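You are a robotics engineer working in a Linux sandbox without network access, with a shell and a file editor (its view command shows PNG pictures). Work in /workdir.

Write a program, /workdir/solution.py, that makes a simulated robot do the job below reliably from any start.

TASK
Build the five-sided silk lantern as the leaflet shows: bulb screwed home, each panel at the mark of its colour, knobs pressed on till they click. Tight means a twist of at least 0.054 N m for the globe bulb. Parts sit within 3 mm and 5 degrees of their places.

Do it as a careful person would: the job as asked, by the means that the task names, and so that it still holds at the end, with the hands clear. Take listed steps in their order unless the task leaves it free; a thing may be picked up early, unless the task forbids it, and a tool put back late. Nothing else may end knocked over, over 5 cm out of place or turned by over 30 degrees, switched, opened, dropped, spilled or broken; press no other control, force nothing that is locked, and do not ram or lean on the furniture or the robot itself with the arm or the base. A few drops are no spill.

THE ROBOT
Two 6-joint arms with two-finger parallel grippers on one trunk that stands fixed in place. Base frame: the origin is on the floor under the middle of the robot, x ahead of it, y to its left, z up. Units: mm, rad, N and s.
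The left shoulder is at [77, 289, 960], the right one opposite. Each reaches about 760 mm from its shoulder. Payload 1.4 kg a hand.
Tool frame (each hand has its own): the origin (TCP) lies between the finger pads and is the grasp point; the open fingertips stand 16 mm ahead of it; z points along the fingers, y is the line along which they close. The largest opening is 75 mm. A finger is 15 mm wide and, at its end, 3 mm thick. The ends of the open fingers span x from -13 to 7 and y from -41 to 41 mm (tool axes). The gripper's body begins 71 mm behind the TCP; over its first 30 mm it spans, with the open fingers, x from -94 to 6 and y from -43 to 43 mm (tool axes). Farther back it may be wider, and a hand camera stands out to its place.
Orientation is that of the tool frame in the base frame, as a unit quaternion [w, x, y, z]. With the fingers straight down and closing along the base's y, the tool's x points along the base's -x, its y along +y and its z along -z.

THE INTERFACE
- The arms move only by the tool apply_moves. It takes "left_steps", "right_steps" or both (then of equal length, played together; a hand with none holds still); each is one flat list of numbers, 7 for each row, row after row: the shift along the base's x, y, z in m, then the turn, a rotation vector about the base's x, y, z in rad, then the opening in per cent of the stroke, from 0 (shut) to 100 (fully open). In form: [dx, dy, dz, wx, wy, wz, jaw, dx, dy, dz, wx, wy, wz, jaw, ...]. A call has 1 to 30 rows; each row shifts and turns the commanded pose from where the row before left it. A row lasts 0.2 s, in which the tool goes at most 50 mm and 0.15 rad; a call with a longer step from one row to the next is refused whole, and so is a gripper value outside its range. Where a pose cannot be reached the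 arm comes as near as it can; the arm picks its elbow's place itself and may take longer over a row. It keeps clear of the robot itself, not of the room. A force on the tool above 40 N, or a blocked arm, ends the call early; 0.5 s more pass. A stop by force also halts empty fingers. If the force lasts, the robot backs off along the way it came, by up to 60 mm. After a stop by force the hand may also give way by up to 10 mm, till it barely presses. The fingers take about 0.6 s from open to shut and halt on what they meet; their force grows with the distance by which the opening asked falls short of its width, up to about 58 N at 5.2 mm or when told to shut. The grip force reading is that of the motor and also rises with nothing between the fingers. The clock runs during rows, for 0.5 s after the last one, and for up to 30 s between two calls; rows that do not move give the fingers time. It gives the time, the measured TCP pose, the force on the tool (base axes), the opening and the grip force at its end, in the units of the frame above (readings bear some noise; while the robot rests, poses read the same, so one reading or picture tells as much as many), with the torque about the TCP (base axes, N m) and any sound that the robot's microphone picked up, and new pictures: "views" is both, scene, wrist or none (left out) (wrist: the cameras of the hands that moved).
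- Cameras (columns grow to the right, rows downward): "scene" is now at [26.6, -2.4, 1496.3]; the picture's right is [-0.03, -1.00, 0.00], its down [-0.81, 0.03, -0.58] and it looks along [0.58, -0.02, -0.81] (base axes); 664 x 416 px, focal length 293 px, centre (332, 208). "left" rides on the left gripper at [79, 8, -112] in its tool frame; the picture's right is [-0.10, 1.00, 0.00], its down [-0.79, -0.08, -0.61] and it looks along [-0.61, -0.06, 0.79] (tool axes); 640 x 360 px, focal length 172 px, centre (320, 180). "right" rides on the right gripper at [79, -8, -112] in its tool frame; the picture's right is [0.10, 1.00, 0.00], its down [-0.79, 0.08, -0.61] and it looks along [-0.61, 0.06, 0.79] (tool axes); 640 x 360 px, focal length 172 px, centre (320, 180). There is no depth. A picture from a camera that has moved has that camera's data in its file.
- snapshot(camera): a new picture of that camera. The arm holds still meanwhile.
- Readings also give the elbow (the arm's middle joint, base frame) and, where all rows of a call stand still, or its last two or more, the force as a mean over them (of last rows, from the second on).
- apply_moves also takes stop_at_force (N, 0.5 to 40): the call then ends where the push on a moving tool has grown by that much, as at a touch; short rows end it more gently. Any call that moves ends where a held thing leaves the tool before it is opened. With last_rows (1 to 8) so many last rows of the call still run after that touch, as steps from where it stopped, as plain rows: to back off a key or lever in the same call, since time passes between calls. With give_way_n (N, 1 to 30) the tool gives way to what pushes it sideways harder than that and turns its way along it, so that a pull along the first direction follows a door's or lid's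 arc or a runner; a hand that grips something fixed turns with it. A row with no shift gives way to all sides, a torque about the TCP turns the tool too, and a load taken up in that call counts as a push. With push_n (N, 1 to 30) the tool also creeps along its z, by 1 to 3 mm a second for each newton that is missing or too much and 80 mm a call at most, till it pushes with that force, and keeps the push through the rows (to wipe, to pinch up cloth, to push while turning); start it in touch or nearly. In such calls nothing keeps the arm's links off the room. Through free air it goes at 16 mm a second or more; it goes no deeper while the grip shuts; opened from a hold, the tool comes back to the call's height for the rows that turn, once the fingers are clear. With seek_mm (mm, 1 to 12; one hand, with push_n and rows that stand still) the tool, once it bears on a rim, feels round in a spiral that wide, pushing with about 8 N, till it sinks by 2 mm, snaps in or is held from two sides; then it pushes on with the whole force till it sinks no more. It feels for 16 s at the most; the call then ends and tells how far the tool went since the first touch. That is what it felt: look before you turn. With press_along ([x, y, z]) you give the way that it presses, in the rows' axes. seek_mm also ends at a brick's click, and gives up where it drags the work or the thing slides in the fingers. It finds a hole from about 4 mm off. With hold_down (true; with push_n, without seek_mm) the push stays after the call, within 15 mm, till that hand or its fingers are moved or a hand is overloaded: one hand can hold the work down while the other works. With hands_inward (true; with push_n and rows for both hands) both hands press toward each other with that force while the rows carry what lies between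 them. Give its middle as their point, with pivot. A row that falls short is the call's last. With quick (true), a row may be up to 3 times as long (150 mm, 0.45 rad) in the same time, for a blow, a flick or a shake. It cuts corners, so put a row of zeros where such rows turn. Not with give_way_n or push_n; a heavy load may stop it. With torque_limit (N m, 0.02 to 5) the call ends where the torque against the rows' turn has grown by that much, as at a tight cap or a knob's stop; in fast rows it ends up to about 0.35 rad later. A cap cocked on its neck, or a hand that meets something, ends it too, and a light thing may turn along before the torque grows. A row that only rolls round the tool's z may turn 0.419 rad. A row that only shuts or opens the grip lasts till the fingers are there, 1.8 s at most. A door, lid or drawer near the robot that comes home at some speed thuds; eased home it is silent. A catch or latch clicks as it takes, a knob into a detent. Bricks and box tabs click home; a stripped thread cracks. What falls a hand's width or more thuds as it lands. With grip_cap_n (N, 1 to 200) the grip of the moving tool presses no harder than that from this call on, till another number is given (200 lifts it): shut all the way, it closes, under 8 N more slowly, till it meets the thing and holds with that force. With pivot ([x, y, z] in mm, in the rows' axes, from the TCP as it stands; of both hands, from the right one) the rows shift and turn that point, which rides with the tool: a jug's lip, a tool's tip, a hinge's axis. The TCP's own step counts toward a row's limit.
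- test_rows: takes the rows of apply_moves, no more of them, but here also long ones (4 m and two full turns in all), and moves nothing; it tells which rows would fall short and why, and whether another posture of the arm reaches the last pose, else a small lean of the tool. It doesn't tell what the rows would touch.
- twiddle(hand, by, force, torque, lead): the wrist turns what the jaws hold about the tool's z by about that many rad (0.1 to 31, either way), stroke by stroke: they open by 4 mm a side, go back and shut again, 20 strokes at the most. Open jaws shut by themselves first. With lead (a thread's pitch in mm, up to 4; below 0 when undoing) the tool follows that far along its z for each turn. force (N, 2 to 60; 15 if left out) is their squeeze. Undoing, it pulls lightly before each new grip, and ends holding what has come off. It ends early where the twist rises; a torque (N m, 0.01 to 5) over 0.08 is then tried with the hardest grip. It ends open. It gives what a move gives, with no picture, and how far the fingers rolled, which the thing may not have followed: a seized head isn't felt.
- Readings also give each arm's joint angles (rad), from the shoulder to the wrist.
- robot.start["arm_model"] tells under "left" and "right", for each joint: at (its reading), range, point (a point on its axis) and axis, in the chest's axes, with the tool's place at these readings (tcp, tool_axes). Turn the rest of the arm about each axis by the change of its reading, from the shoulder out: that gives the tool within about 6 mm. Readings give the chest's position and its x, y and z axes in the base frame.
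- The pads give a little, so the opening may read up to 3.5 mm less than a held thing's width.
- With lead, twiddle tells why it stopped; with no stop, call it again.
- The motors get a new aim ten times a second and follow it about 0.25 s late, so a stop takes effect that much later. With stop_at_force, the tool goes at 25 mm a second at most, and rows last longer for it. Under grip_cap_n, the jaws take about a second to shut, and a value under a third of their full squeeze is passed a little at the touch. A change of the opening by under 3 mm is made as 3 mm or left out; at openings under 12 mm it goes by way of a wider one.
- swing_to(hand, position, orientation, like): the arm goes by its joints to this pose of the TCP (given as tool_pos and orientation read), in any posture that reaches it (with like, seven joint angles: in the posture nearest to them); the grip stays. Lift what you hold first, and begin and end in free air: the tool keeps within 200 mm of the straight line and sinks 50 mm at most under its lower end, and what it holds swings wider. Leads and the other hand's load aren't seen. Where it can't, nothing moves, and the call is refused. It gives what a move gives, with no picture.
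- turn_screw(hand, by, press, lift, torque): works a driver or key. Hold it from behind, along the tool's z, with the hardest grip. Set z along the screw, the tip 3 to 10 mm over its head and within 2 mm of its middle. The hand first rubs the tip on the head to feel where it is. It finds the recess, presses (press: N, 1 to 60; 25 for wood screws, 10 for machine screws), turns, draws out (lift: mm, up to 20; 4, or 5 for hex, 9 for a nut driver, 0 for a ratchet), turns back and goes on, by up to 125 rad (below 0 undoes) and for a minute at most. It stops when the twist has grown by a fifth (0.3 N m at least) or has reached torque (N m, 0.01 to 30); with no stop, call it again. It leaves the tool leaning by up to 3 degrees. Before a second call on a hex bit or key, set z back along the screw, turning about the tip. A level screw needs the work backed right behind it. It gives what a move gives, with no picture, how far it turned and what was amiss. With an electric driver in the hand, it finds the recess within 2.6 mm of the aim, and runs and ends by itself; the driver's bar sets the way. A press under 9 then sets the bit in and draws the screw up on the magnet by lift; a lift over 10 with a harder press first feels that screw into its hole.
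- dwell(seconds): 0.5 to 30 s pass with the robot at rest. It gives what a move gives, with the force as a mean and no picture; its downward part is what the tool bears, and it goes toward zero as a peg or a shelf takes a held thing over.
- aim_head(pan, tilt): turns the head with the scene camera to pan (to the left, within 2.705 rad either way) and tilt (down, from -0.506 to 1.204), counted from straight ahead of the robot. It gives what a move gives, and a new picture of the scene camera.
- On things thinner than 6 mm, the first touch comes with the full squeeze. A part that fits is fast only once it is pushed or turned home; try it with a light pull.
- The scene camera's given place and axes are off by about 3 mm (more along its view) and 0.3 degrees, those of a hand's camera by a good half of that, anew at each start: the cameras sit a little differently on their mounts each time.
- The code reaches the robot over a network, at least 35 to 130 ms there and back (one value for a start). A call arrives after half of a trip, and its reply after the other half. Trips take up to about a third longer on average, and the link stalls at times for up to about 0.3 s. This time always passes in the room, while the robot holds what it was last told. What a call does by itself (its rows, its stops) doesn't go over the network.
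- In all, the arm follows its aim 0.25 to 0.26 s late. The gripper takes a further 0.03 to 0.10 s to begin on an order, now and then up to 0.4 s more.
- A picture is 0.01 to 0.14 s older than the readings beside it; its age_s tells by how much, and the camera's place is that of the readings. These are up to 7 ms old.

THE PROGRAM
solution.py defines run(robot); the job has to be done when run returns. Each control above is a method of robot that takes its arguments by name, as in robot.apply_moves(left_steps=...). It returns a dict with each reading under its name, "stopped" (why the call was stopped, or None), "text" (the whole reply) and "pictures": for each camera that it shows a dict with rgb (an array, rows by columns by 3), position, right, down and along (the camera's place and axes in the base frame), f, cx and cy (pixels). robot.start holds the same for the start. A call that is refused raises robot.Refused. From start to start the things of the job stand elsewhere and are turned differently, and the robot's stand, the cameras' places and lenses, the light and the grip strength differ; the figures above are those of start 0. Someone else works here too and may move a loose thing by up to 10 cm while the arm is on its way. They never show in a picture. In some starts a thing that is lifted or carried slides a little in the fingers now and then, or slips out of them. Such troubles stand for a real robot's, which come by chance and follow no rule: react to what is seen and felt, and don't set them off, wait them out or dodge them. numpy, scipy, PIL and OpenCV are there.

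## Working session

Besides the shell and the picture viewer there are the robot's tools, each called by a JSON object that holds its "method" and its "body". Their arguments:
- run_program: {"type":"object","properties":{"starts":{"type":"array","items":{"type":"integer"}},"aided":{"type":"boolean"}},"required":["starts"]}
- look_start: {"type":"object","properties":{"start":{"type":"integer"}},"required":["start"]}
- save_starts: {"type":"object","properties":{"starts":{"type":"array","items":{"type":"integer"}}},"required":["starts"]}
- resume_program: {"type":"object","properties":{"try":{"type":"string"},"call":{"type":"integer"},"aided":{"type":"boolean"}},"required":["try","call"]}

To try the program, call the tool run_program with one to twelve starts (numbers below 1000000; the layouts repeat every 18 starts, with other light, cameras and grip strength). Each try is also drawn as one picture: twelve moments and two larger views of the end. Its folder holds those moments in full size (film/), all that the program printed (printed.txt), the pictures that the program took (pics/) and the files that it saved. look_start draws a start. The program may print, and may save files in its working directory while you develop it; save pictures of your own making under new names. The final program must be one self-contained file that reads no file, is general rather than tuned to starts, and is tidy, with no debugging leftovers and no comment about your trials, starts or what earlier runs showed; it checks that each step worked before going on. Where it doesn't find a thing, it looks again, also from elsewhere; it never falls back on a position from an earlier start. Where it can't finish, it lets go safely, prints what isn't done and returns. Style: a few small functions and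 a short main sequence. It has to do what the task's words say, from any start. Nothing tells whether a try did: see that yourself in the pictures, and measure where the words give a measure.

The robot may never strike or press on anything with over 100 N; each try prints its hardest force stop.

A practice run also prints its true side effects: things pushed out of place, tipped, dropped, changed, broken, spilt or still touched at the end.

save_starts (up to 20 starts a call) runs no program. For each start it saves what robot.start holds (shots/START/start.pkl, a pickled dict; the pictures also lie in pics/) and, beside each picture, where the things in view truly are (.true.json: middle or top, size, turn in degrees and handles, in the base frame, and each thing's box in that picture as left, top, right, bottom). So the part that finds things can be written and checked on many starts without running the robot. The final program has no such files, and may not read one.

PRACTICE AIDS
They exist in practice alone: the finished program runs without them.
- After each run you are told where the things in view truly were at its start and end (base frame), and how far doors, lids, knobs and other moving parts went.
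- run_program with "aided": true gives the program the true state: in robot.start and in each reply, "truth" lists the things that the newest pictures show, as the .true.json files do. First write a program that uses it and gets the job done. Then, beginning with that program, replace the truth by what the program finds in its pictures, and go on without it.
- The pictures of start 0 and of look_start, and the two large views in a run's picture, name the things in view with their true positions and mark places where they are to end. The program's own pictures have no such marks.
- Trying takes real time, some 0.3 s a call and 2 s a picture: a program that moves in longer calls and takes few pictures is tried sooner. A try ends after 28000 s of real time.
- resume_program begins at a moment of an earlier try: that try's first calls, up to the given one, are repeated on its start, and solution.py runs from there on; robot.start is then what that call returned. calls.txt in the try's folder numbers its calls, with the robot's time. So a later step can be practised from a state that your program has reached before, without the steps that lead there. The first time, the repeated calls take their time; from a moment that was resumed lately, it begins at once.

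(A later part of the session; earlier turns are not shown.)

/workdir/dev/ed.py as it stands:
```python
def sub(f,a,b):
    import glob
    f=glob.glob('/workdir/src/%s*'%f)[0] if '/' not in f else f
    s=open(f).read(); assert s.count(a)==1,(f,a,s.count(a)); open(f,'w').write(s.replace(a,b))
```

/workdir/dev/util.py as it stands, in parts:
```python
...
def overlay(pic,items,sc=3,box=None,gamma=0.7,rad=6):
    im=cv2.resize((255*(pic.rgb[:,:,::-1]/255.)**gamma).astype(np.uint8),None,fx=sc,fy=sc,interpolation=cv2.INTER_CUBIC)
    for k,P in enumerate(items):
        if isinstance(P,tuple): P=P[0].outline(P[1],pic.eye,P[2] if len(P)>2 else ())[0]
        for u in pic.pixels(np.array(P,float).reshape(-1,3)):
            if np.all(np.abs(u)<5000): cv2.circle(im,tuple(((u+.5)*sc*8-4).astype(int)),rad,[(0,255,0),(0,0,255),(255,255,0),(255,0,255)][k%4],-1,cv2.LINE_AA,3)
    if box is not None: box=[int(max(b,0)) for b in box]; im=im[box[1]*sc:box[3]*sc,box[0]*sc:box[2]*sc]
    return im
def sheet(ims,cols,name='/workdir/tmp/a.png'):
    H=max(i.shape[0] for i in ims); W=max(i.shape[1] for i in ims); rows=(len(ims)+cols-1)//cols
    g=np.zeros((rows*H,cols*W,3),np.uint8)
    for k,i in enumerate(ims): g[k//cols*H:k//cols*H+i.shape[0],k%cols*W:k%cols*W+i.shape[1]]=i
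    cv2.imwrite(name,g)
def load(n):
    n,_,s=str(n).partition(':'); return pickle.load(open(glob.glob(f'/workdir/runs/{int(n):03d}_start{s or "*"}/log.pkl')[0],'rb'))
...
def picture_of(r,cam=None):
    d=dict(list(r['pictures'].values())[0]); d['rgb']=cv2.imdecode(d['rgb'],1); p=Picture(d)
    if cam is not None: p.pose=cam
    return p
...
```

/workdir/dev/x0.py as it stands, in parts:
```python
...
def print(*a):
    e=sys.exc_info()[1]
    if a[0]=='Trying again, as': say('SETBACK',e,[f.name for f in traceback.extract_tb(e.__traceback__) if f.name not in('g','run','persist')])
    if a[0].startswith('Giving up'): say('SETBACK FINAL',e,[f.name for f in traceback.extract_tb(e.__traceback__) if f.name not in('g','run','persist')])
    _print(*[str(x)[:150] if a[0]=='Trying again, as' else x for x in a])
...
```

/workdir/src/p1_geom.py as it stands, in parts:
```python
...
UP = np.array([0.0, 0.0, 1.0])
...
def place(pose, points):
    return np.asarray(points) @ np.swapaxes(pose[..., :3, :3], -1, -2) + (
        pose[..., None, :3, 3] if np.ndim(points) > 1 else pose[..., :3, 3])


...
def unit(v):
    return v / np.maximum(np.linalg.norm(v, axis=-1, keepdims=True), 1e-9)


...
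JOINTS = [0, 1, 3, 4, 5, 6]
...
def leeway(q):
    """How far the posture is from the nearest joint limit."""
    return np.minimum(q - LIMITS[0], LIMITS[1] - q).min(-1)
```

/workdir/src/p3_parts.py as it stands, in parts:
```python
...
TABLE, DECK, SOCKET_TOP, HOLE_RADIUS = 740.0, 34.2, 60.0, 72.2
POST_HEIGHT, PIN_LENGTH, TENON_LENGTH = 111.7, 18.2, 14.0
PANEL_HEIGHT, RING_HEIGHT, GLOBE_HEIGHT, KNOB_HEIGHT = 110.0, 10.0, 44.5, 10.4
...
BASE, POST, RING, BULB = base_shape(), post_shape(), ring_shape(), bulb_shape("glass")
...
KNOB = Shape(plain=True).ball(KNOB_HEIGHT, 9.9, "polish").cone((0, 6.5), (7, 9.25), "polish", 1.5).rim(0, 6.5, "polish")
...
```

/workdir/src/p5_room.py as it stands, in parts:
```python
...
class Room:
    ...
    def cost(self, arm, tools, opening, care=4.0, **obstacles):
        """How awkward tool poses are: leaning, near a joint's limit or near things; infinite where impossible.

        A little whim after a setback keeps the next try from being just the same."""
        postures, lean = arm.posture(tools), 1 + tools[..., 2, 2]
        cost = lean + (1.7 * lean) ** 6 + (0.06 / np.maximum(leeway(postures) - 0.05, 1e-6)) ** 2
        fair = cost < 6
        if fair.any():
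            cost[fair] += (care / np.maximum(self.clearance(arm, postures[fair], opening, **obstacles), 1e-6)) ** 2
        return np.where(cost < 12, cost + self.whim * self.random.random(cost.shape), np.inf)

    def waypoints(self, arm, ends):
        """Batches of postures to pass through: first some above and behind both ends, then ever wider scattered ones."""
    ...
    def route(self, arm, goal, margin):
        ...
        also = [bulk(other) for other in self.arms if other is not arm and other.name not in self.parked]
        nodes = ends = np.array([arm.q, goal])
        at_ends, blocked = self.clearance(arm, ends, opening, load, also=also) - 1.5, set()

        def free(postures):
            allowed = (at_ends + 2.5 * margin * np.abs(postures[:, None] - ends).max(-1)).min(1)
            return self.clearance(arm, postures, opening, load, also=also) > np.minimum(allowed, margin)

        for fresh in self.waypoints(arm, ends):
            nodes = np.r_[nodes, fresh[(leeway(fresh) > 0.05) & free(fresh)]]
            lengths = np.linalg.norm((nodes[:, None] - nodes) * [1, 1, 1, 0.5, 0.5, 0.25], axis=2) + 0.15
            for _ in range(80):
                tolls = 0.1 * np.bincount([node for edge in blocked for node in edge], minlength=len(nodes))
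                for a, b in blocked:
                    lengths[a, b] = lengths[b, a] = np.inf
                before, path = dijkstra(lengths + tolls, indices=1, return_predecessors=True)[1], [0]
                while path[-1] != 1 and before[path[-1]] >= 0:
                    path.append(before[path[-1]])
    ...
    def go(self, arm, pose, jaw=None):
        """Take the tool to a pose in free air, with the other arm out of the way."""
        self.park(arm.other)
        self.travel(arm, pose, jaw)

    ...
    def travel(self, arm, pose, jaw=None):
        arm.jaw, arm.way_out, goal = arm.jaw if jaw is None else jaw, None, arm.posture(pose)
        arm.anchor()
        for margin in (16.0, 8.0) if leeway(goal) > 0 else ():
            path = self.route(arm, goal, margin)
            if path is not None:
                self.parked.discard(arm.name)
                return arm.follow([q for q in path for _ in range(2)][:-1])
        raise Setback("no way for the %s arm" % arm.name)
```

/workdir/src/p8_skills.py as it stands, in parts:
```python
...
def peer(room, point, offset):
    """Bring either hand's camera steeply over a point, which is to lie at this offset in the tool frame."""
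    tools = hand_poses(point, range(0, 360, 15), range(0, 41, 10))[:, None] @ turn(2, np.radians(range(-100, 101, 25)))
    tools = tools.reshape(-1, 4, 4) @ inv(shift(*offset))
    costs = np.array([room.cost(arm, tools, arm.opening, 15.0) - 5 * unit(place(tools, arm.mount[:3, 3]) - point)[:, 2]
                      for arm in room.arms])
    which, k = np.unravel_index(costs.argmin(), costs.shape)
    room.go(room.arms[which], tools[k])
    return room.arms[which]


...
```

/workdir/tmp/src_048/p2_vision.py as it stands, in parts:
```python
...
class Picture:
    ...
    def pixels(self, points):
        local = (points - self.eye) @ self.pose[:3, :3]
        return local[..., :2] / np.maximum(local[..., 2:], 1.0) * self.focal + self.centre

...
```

```bash
cd /workdir/dev; sed -n '/^136/,/^173/p' ../runs/049_start29/say.txt | cut -c1-200; echo; sed -n '/^15 /,/^57 /p' ../runs/049_start30/say.txt | cut -c1-200;  echo; sed -n '/^15 /,/^52 /p' ../runs/049_start20/say.txt | cut -c1-200
```

```text
136 close knob left 30
136 [3.1 1.3 inf 3.2 3.3 3.8 3.1 1.3 8.1 inf 1.3 3.5]
136 TAKE knob left cost 1.3 lean 40 41 [333.3 308.0 740.0]
138     l see knob 23/0.82 [-2.1 6.0 -4.4 0.6 0.1 0.0] 
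141     l see knob 26/0.93 [0.4 -1.4 -3.3 0.3 0.3 -0.2] 
148   table felt dz 0.6 F [-0.7 2.0 -1.5]
149     l see knob 20/0.77 [0.3 -0.4 -1.4 0.1 0.2 -0.1] 
153   gripped 17.6 [-1.7 0.0 0.9 0.0 -0.4 0.0] F [-0.7 -0.7 0.5]
155     l held knob 14/0.66 [-1.1 -0.5 -0.0 0.0 -0.0 0.0] 
158     l held knob 18/0.88 [0.3 0.1 0.0 -0.0 0.0 -0.0] 
168   [apply_moves] stopped in row 7 (left hand): the force on the tool passed its limit at 40 N (the readings are from after the stop); the commanded pose is now the measured one stopped in row 7 (le
168 SETBACK the left arm was stopped: stopped in row 7 (left hand): the force on the tool passed its limit at 40 N (the readings are from after the stop); the commanded pose is now the measured one
171 close knob left 30
173 close knob left 30

15 close knob left 30
15 [inf 8.1 8.2 inf 8.3 inf inf inf 8.5 inf inf 12.9]
15 TAKE knob left cost 8.1 lean 10 79 [246.4 457.7 739.9]
17     l see knob 23/0.82 [4.2 4.6 -1.2 0.1 -0.2 -0.0] 
20     l see knob 24/0.86 [0.6 0.5 -0.9 -0.1 -0.0 0.0] 
27   table felt dz -4.8 F [1.3 -0.3 -0.4]
28     l see knob 23/0.74 [0.1 0.9 -2.8 -0.3 0.1 0.0] 
30   gripped 18.1 [0.0 0.0 -1.0 0.0 -0.2 0.0] F [-0.5 -1.4 1.8]
32     l held knob 23/0.72 [0.2 -0.0 0.0 0.0 0.0 -0.0] 
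33   [apply_moves]  left hand out of reach, approached as far as the arm can: row 14 (row 14: the arm would meet the robot's body; short by 22.0 mm and 0.052 rad)
33 SETBACK the left arm was stopped: out of reach
37 close knob left 41
39 close knob left 40
39 [8.8 inf inf inf inf inf 11.1 inf inf 8.8 inf inf]
39 HOLDING knob left cost 8.8 lean 10 79 [220.6 338.8 739.9]
39   gripped 18.1 [0.2 -0.0 -1.0 0.0 -0.2 -0.0] F [-0.3 -0.5 -2.2]
39     l held knob 20/0.69 [0.0 0.2 -0.0 -0.0 0.0 0.0] 
41     l held knob 16/0.51 [-0.8 0.1 0.0 0.0 0.0 0.0] 
43   [apply_moves]  left hand out of reach, approached as far as the arm can: row 2 (row 2: the arm can't take that pose from this posture; short by 9.0 mm and 0.0 rad)
43 SETBACK the left arm was stopped: out of reach
47 close knob left 27
50 close knob left 40
50 [inf inf 11.9 11.6 inf 8.7 inf 8.6 11.2 inf inf 8.1]
50 HOLDING knob left cost 8.1 lean 10 79 [241.6 239.4 740.0]
50   gripped 18.1 [-0.6 0.3 -1.0 -0.0 -0.2 0.0] F [0.6 -1.3 0.0]
50     l held knob 15/0.51 [0.1 0.1 0.0 -0.0 0.0 -0.0] 
51   [apply_moves] stopped in row 21 (left hand): the force on the tool passed its limit at 40 N (the readings are from after the stop); the commanded pose is now the measured one stopped in row 21 (l
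51 SETBACK the left arm was stopped: stopped in row 21 (left hand): the force on the tool passed its limit at 40 N (the readings are from after the stop); the commanded pose is now the measured one
55 close knob left 40
57 close knob left 40

15 close knob left 30
15 [8.2 inf inf 1.6 8.2 1.3 1.3 1.3 1.3 inf inf 8.2]
15 TAKE knob left cost 1.3 lean 40 41 [317.7 236.8 740.0]
18     l see knob 23/0.82 [-1.1 0.4 -0.9 0.0 0.1 0.0] 
21     l see knob 26/0.93 [0.3 0.3 -1.5 -0.0 0.2 -0.0] 
28   table felt dz -0.1 F [0.9 0.2 -0.6]
29     l see knob 17/0.65 [0.8 0.0 -1.4 0.1 0.1 -0.0] 
35   gripped 17.9 [-0.1 0.0 -0.4 0.0 -0.0 0.0] F [-1.4 1.2 4.0]
37     l held knob 9/0.39 [2.3 -0.4 0.0 0.0 0.0 0.0] BAD
37     l held knob 8/0.36 [1.3 -0.9 0.0 0.0 0.0 0.0] BAD
39     l held knob 13/0.60 [0.5 0.2 0.0 -0.0 0.0 -0.0] 
47   [apply_moves] stopped in row 9 (left hand): the force on the tool passed its limit at 40 N (the readings are from after the stop); the commanded pose is now the measured one stopped in row 9 (lef
47 SETBACK the left arm was stopped: stopped in row 9 (left hand): the force on the tool passed its limit at 40 N (the readings are from after the stop); the commanded pose is now the measured one
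50 close knob left 40
52 close knob left 39
```

```bash
cd /workdir/dev; cat > b7.py <<'E'
from util import *
L=load(sys.argv[1]); a,b=int(sys.argv[2]),int(sys.argv[3])
for r in L:
    if a<=r['n']<=b and 'left_tool_pos' in r:
        f=r.get('follow'); arm=f['arm'] if f else 'left'
        print(r['n'],r['call'],arm,r[arm+'_tool_pos'],'F',r[arm+'_wrist_force'],'o',r[arm+'_opening'],np.degrees(np.array(r[arm+'_joint angles'])[JOINTS]).round(),(r['stopped'] or '')[:30])
        if f and len(f['goal'])<9: print('      goals',[np.degrees(q).round().astype(int).tolist() for q in f['goal'][::2]])
E
python b7.py 49:29 162 169; python b7.py 49:30 30 52; python b7.py 49:20 42 48
```

```text
162 apply_moves left [336.3, -35.1, 759.9] F [-0.4, 1.3, 6.4] o 17.6 [ 40.  51.  87.  45.  47. -96.] 
      goals [[40, 51, 87, 45, 48, -96]]
163 apply_moves left [336.8, -33.2, 759.8] F [0.7, 0.1, 7.9] o 17.6 [ 39.  51.  87.  46.  47. -97.] 
164 apply_moves left [336.9, -35.1, 760.3] F [-2.5, 1.8, 5.3] o 17.6 [ 40.  51.  86.  46.  47. -96.] 
      goals [[40, 51, 87, 45, 48, -96]]
165 apply_moves left [337.6, -33.3, 759.9] F [-0.8, 0.3, 7.3] o 17.6 [ 39.  51.  86.  46.  47. -98.] 
166 apply_moves left [333.3, -29.8, 760.4] F [-0.9, 0.9, 7.4] o 33.6 [ 39.  51.  86.  48.  46. -97.] 
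167 apply_moves left [363.5, -7.9, 797.2] F [-1.1, -0.4, -1.4] o 33.6 [  34.   50.   80.   59.   47. -104.] 
      goals [[38, 51, 85, 50, 47, -99], [36, 50, 83, 55, 47, -101], [34, 49, 80, 59, 47, -104]]
168 apply_moves left [265.6, -89.0, 763.5] F [-0.1, 0.6, 2.7] o 33.6 [ 56.  48.  89.  39.  59. -79.] stopped in row 7 (left hand): 
      goals [[55, 41, 84, 48, 60, -79], [55, 47, 88, 38, 60, -79]]
169 swing_to left [265.6, -89.0, 763.6] F [-0.3, 0.0, 0.2] o 33.6 [ 56.  48.  89.  39.  59. -79.] 
30 apply_moves left [244.8, 455.7, 754.9] F [-0.2, -1.3, 1.5] o 18.1 [-28.  28. 131.  28.  95. -51.] 
31 apply_moves left [246.2, 456.5, 795.6] F [-0.2, -1.3, -1.0] o 18.1 [-28.  20. 129.  36.  95. -51.] 
      goals [[-28, 26, 130, 30, 95, -51], [-28, 22, 129, 34, 95, -51]]
33 apply_moves left [361.8, 87.6, 787.3] F [7.9, 11.1, 6.4] o 18.1 [ 61.  45. 128. -28. 155. -33.] 
      goals [[90, 54, 128, -48, 160, -29]]
34 swing_to left [362.2, 87.0, 786.3] F [0.2, 0.8, -0.4] o 18.1 [ 61.  45. 128. -28. 155. -33.] 
35 swing_to left [361.8, 88.7, 786.3] F [0.2, -0.2, -0.6] o 18.1 [ 61.  45. 128. -28. 155. -33.] 
36 apply_moves left [251.8, 402.5, 765.7] F [1.4, -0.1, -1.5] o 18.1 [-10.  13. 152.   9. 127.  60.] 
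      goals [[61, 28, 128, -28, 155, -33], [-10, 13, 152, 9, 126, 60]]
38 apply_moves left [253.8, 401.9, 766.8] F [-0.3, -0.5, -2.2] o 18.1 [-10.  13. 152.   9. 126.  61.] 
      goals [[-10, 13, 152, 9, 126, 60]]
40 apply_moves left [509.1, -22.8, 886.3] F [-1.4, 1.9, 27.1] o 18.1 [ 53.  63.  68.  -7. 171. -22.] 
      goals [[53, 48, 68, 27, 162, -19], [53, 72, 72, -1, 162, -19]]
42 apply_moves left [502.2, -11.9, 953.8] F [-0.1, -0.5, -0.8] o 18.1 [ 53.  58.  60.  18. 173. -19.] 
      goals [[53, 63, 68, 27, 166, -14]]
43 apply_moves left [501.9, -15.3, 1043.1] F [-0.9, 1.8, 0.0] o 18.1 [ 53.  61.  29.  52. 173.  -5.] 
      goals [[53, 58, 60, 46, 165, -5]]
44 swing_to left [501.7, -13.4, 1033.0] F [-0.9, 0.6, -0.4] o 18.1 [ 53.  64.  26.  57. 173.  -3.] 
45 swing_to left [502.3, -14.5, 1033.2] F [0.3, 1.1, 0.7] o 18.1 [ 53.  64.  26.  57. 173.  -3.] 
46 apply_moves left [235.0, 176.5, 760.0] F [-1.5, 4.7, 10.3] o 18.1 [ 23.   9. 157.  -1.  64. -41.] 
      goals [[23, -17, 140, 37, 64, -40], [23, 9, 156, -6, 64, -40]]
48 apply_moves left [264.6, 283.0, 783.3] F [0.5, 0.1, 0.8] o 18.1 [ 16.  18. 136.  39. 118.  79.] 
49 apply_moves left [265.5, 301.3, 763.4] F [0.6, -1.3, 0.0] o 18.1 [ 16.  22. 139.  34. 124.  92.] 
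      goals [[23, -21, 110, 81, 62, -53], [15, 22, 138, 34, 125, 93]]
51 apply_moves left [482.4, 0.9, 769.7] F [0.7, -0.2, -1.0] o 18.1 [ 47.  61. 119. -66. 143. 100.] stopped in row 21 (left hand):
      goals [[16, 5, 139, 34, 124, 92], [47, 21, 122, -32, 143, 100], [47, 60, 119, -68, 143, 100]]
52 swing_to left [482.5, 1.9, 768.6] F [0.2, 1.1, -0.5] o 18.1 [ 47.  60. 119. -66. 143. 100.] 
42 apply_moves left [382.4, -39.6, 779.0] F [-0.6, 1.8, -0.9] o 17.9 [ 54.  45.  91.  28. 126.  66.] 
      goals [[54, 46, 91, 28, 126, 66]]
43 apply_moves left [382.2, -39.6, 755.0] F [-1.6, 0.0, 3.0] o 17.8 [ 55.  48.  92.  24. 127.  67.] 
      goals [[54, 46, 91, 27, 126, 66], [54, 48, 92, 25, 126, 66], [54, 49, 92, 23, 126, 66]]
44 apply_moves left [384.4, -38.4, 754.5] F [-2.5, 2.1, 4.8] o 17.8 [ 54.  49.  92.  24. 127.  66.] 
      goals [[54, 49, 92, 23, 126, 66]]
45 apply_moves left [383.4, -34.6, 754.8] F [-4.3, 2.6, 7.3] o 33.5 [ 54.  49.  92.  25. 127.  65.] 
46 apply_moves left [346.2, -47.7, 791.9] F [0.7, -0.1, -0.9] o 33.8 [ 59.  43.  93.  34. 127.  72.] 
      goals [[55, 47, 92, 26, 127, 67], [57, 45, 93, 30, 127, 69], [59, 42, 92, 33, 128, 72]]
47 apply_moves left [461.7, -36.6, 761.3] F [-1.8, 0.5, 5.6] o 33.8 [38. 52. 83. 18. 93. 34.] stopped in row 9 (left hand): 
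      goals [[39, 46, 80, 25, 93, 34], [39, 53, 83, 15, 93, 34]]
48 swing_to left [461.5, -36.8, 761.5] F [-0.5, 0.6, 1.6] o 33.8 [38. 52. 83. 18. 93. 34.] 
```

```bash
cd /workdir/dev; cat > t.py <<'E'
from ed import sub
sub('p5','return np.where(cost < 12, cost + self.whim','return np.where(fair & (cost < 12), cost + self.whim')
sub('p5','''        for fresh in self.waypoints(arm, ends):
''','''        for fresh in self.waypoints(arm, ends) if leeway(goal) > 0 and at_ends[1] > -1.5 else ():
''')
sub('p5','for margin in (16.0, 8.0) if leeway(goal) > 0 else ():','for margin in (16.0, 8.0):')
sub('p8','''    costs = np.array([room.cost(arm, tools, arm.opening, 15.0) - 5 * unit(place(tools, arm.mount[:3, 3]) - point)[:, 2]
                      for arm in room.arms])
    which, k = np.unravel_index(costs.argmin(), costs.shape)
    room.go(room.arms[which], tools[k])
''','''    costs = np.array([room.cost(arm, tools, 30, 12.0) - 5 * unit(place(tools, arm.mount[:3, 3]) - point)[:, 2]
                      for arm in room.arms]) + np.where(tools[:, 2, 3] < TABLE + 42, np.inf, 0)
    which, k = np.unravel_index(costs.argmin(), costs.shape)
    room.go(room.arms[which], tools[k], 30)
''')
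E
python t.py; cat > b8.py <<'E'
from util import *
ims=[]; out=[]
for run in sys.argv[2:]:
    L=load(run); last={}
    for r in L:
        for t in r.get('truth') or []:
            if 'ring' in t['name']:
                if 'ring' in last and np.abs(np.array(t['centre'])-last['ring']).max()>3: print(run,r['n'],'ring moved',last['ring'],t['centre'])
                last['ring']=t['centre']
        c=r.get('close')
        if c and c['name']==sys.argv[1]:
            pic=picture_of(r,c['cam']); P=c['pose']; h=KNOB_HEIGHT if c['name']=='knob' else POST_HEIGHT
            u=pic.pixels(place(P,h*UP)).clip(65,[575,295]); im=overlay(pic,[(KNOB if c['name']=='knob' else POST,P)],2,[u[0]-65,u[1]-65,u[0]+65,u[1]+65],rad=4).copy()
            cv2.putText(im,'%s %d'%(run,r['n']),(3,12),0,.4,(0,255,255)); ims.append(im)
sheet(ims,7)
E
python b8.py knob 49:29 49:20
```

```text
49:29 17 ring moved [502.0, 89.0, 745.0] [521.0, 70.0, 745.0]
49:20 139 ring moved [462.0, 76.0, 745.0] [488.0, -1.0, 745.0]
```

View /workdir/tmp/a.png

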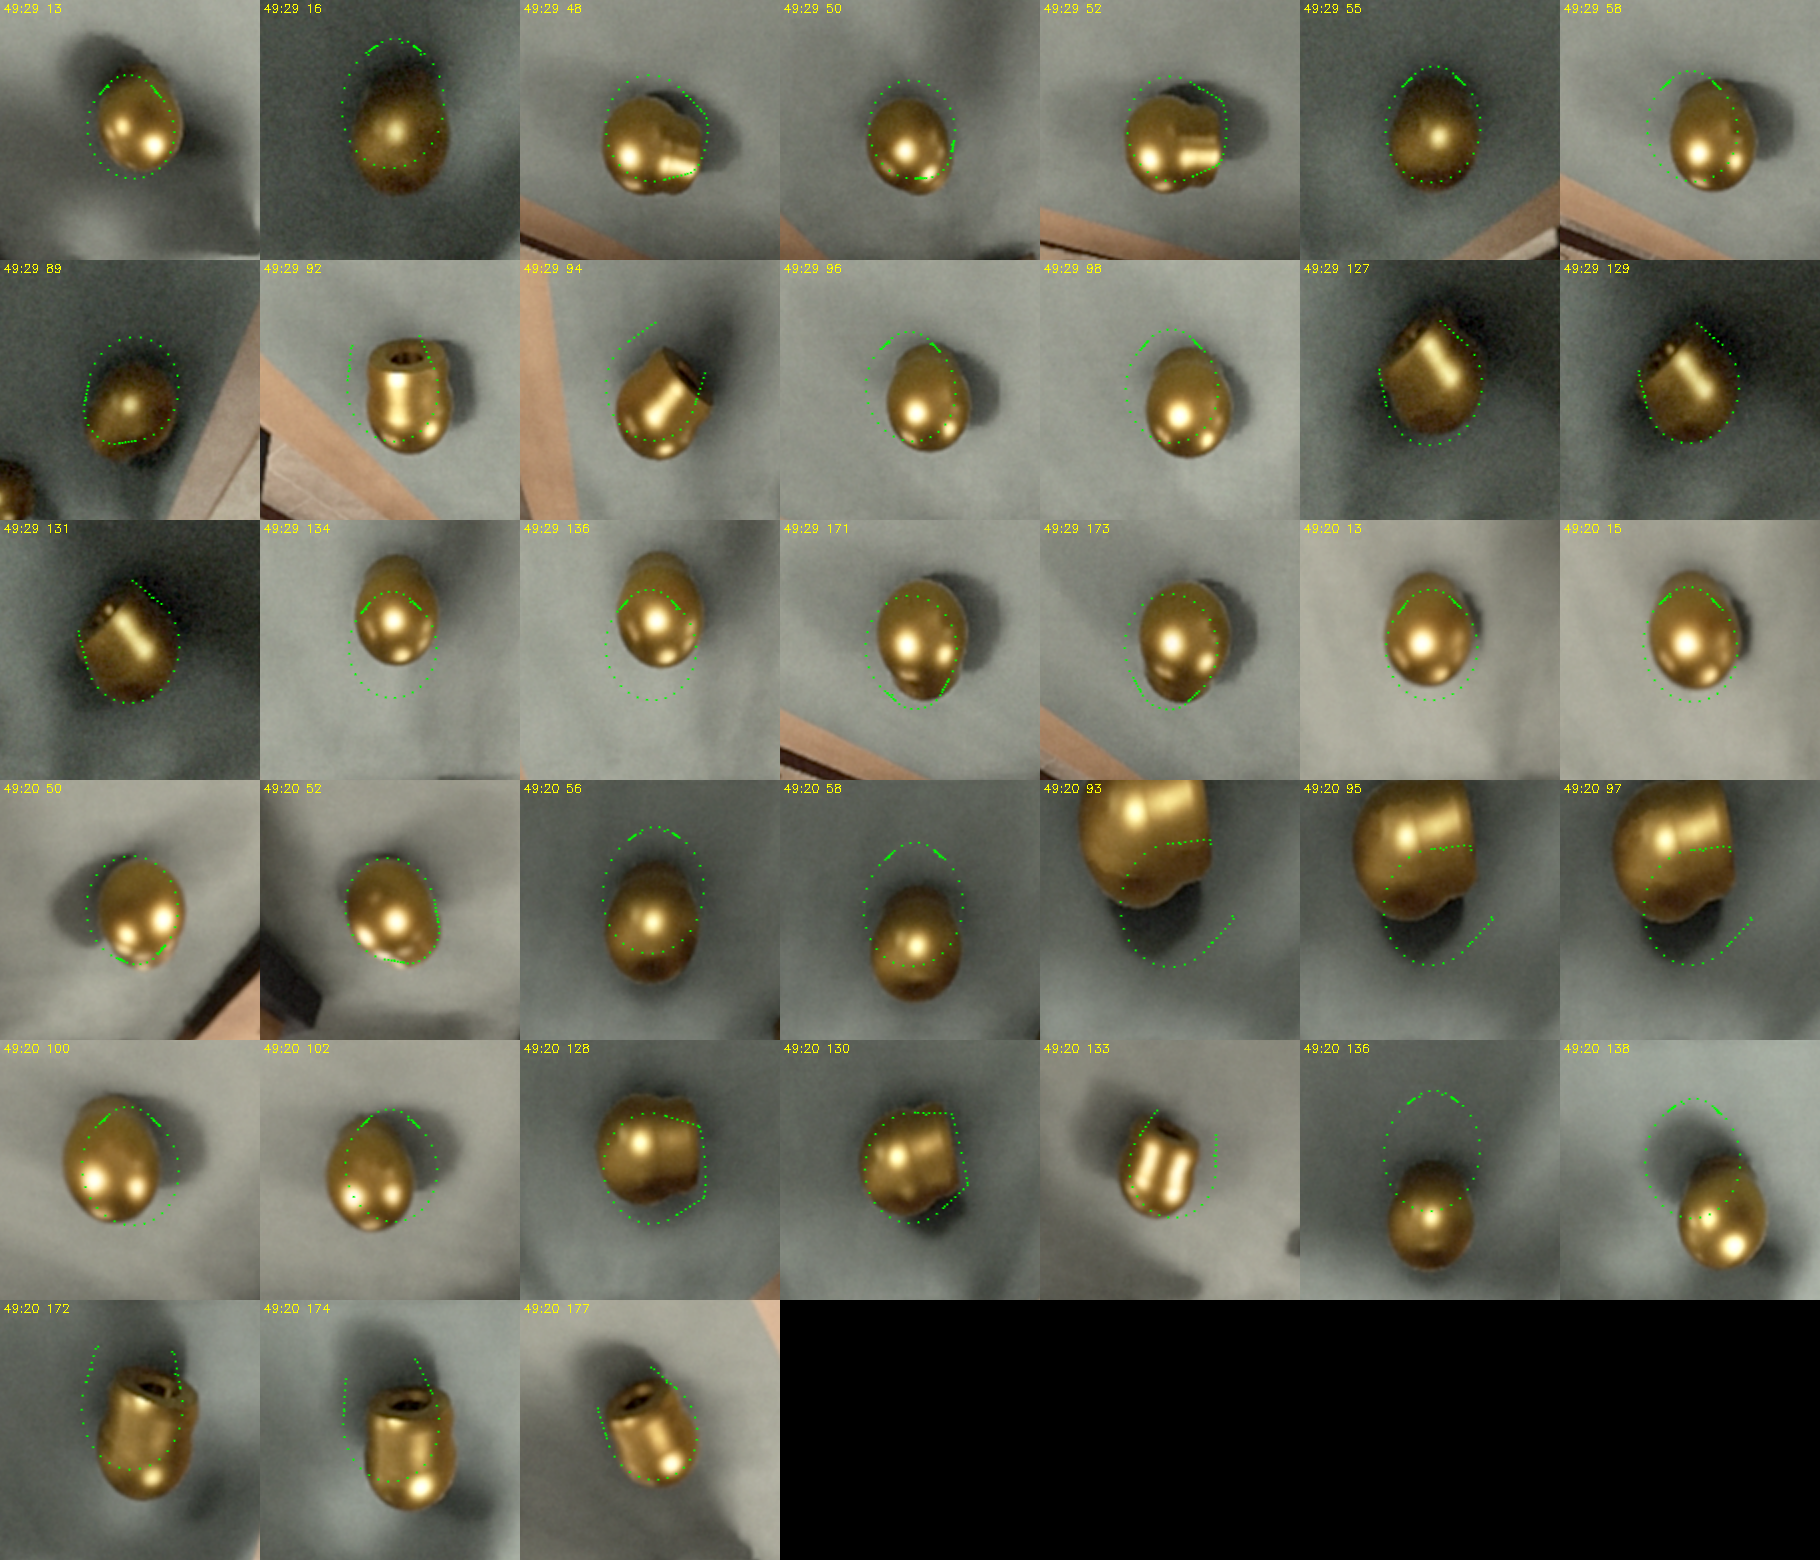

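```bash
cd /workdir; ls; wc -l src/*.py; cat dev/mk.sh; cat dev/dryall.sh
```

```text
dev
pics
runs
shots
solution.py
src
start0
tmp
  175 src/p1_geom.py
  310 src/p2_vision.py
  120 src/p3_parts.py
  193 src/p4_arm.py
  214 src/p5_room.py
  110 src/p6_survey.py
  133 src/p7_plan.py
  307 src/p8_skills.py
  242 src/p9_job.py
 1804 total
#!/bin/bash
# mk.sh eN [run tag]
cd /workdir; cat src/p*.py dev/x0.py dev/$1.py > solution.py
if [ -n "$2" ]; then python - "$2" "$3" >> solution.py <<'PY'
import sys,pickle,glob
n,_,st=sys.argv[1].partition(':')
for r in pickle.load(open(glob.glob(f'/workdir/runs/{int(n):03d}_start{st or "*"}/log.pkl')[0],'rb')):
    if sys.argv[2] in r.get('ck',{}): s=r['ck'][sys.argv[2]]
print('STATE=',repr(s)); print('resume at call',s[0],file=sys.stderr)
PY
fi
python -c "import ast;ast.parse(open('solution.py').read())"
export OMP_NUM_THREADS=1; cd /workdir/dev
(python dry.py 0 1 2 3 4 5 6 7 8 > ../tmp/d1.txt 2>&1 &  python dry.py 9 10 11 12 13 14 15 16 17 > ../tmp/d2.txt 2>&1; wait); cat ../tmp/d1.txt ../tmp/d2.txt | sed -E 's/ [a-z]{2}:[lr]0\.[0-9]\([0-9>]*\)/./g' | cut -c1-520
```

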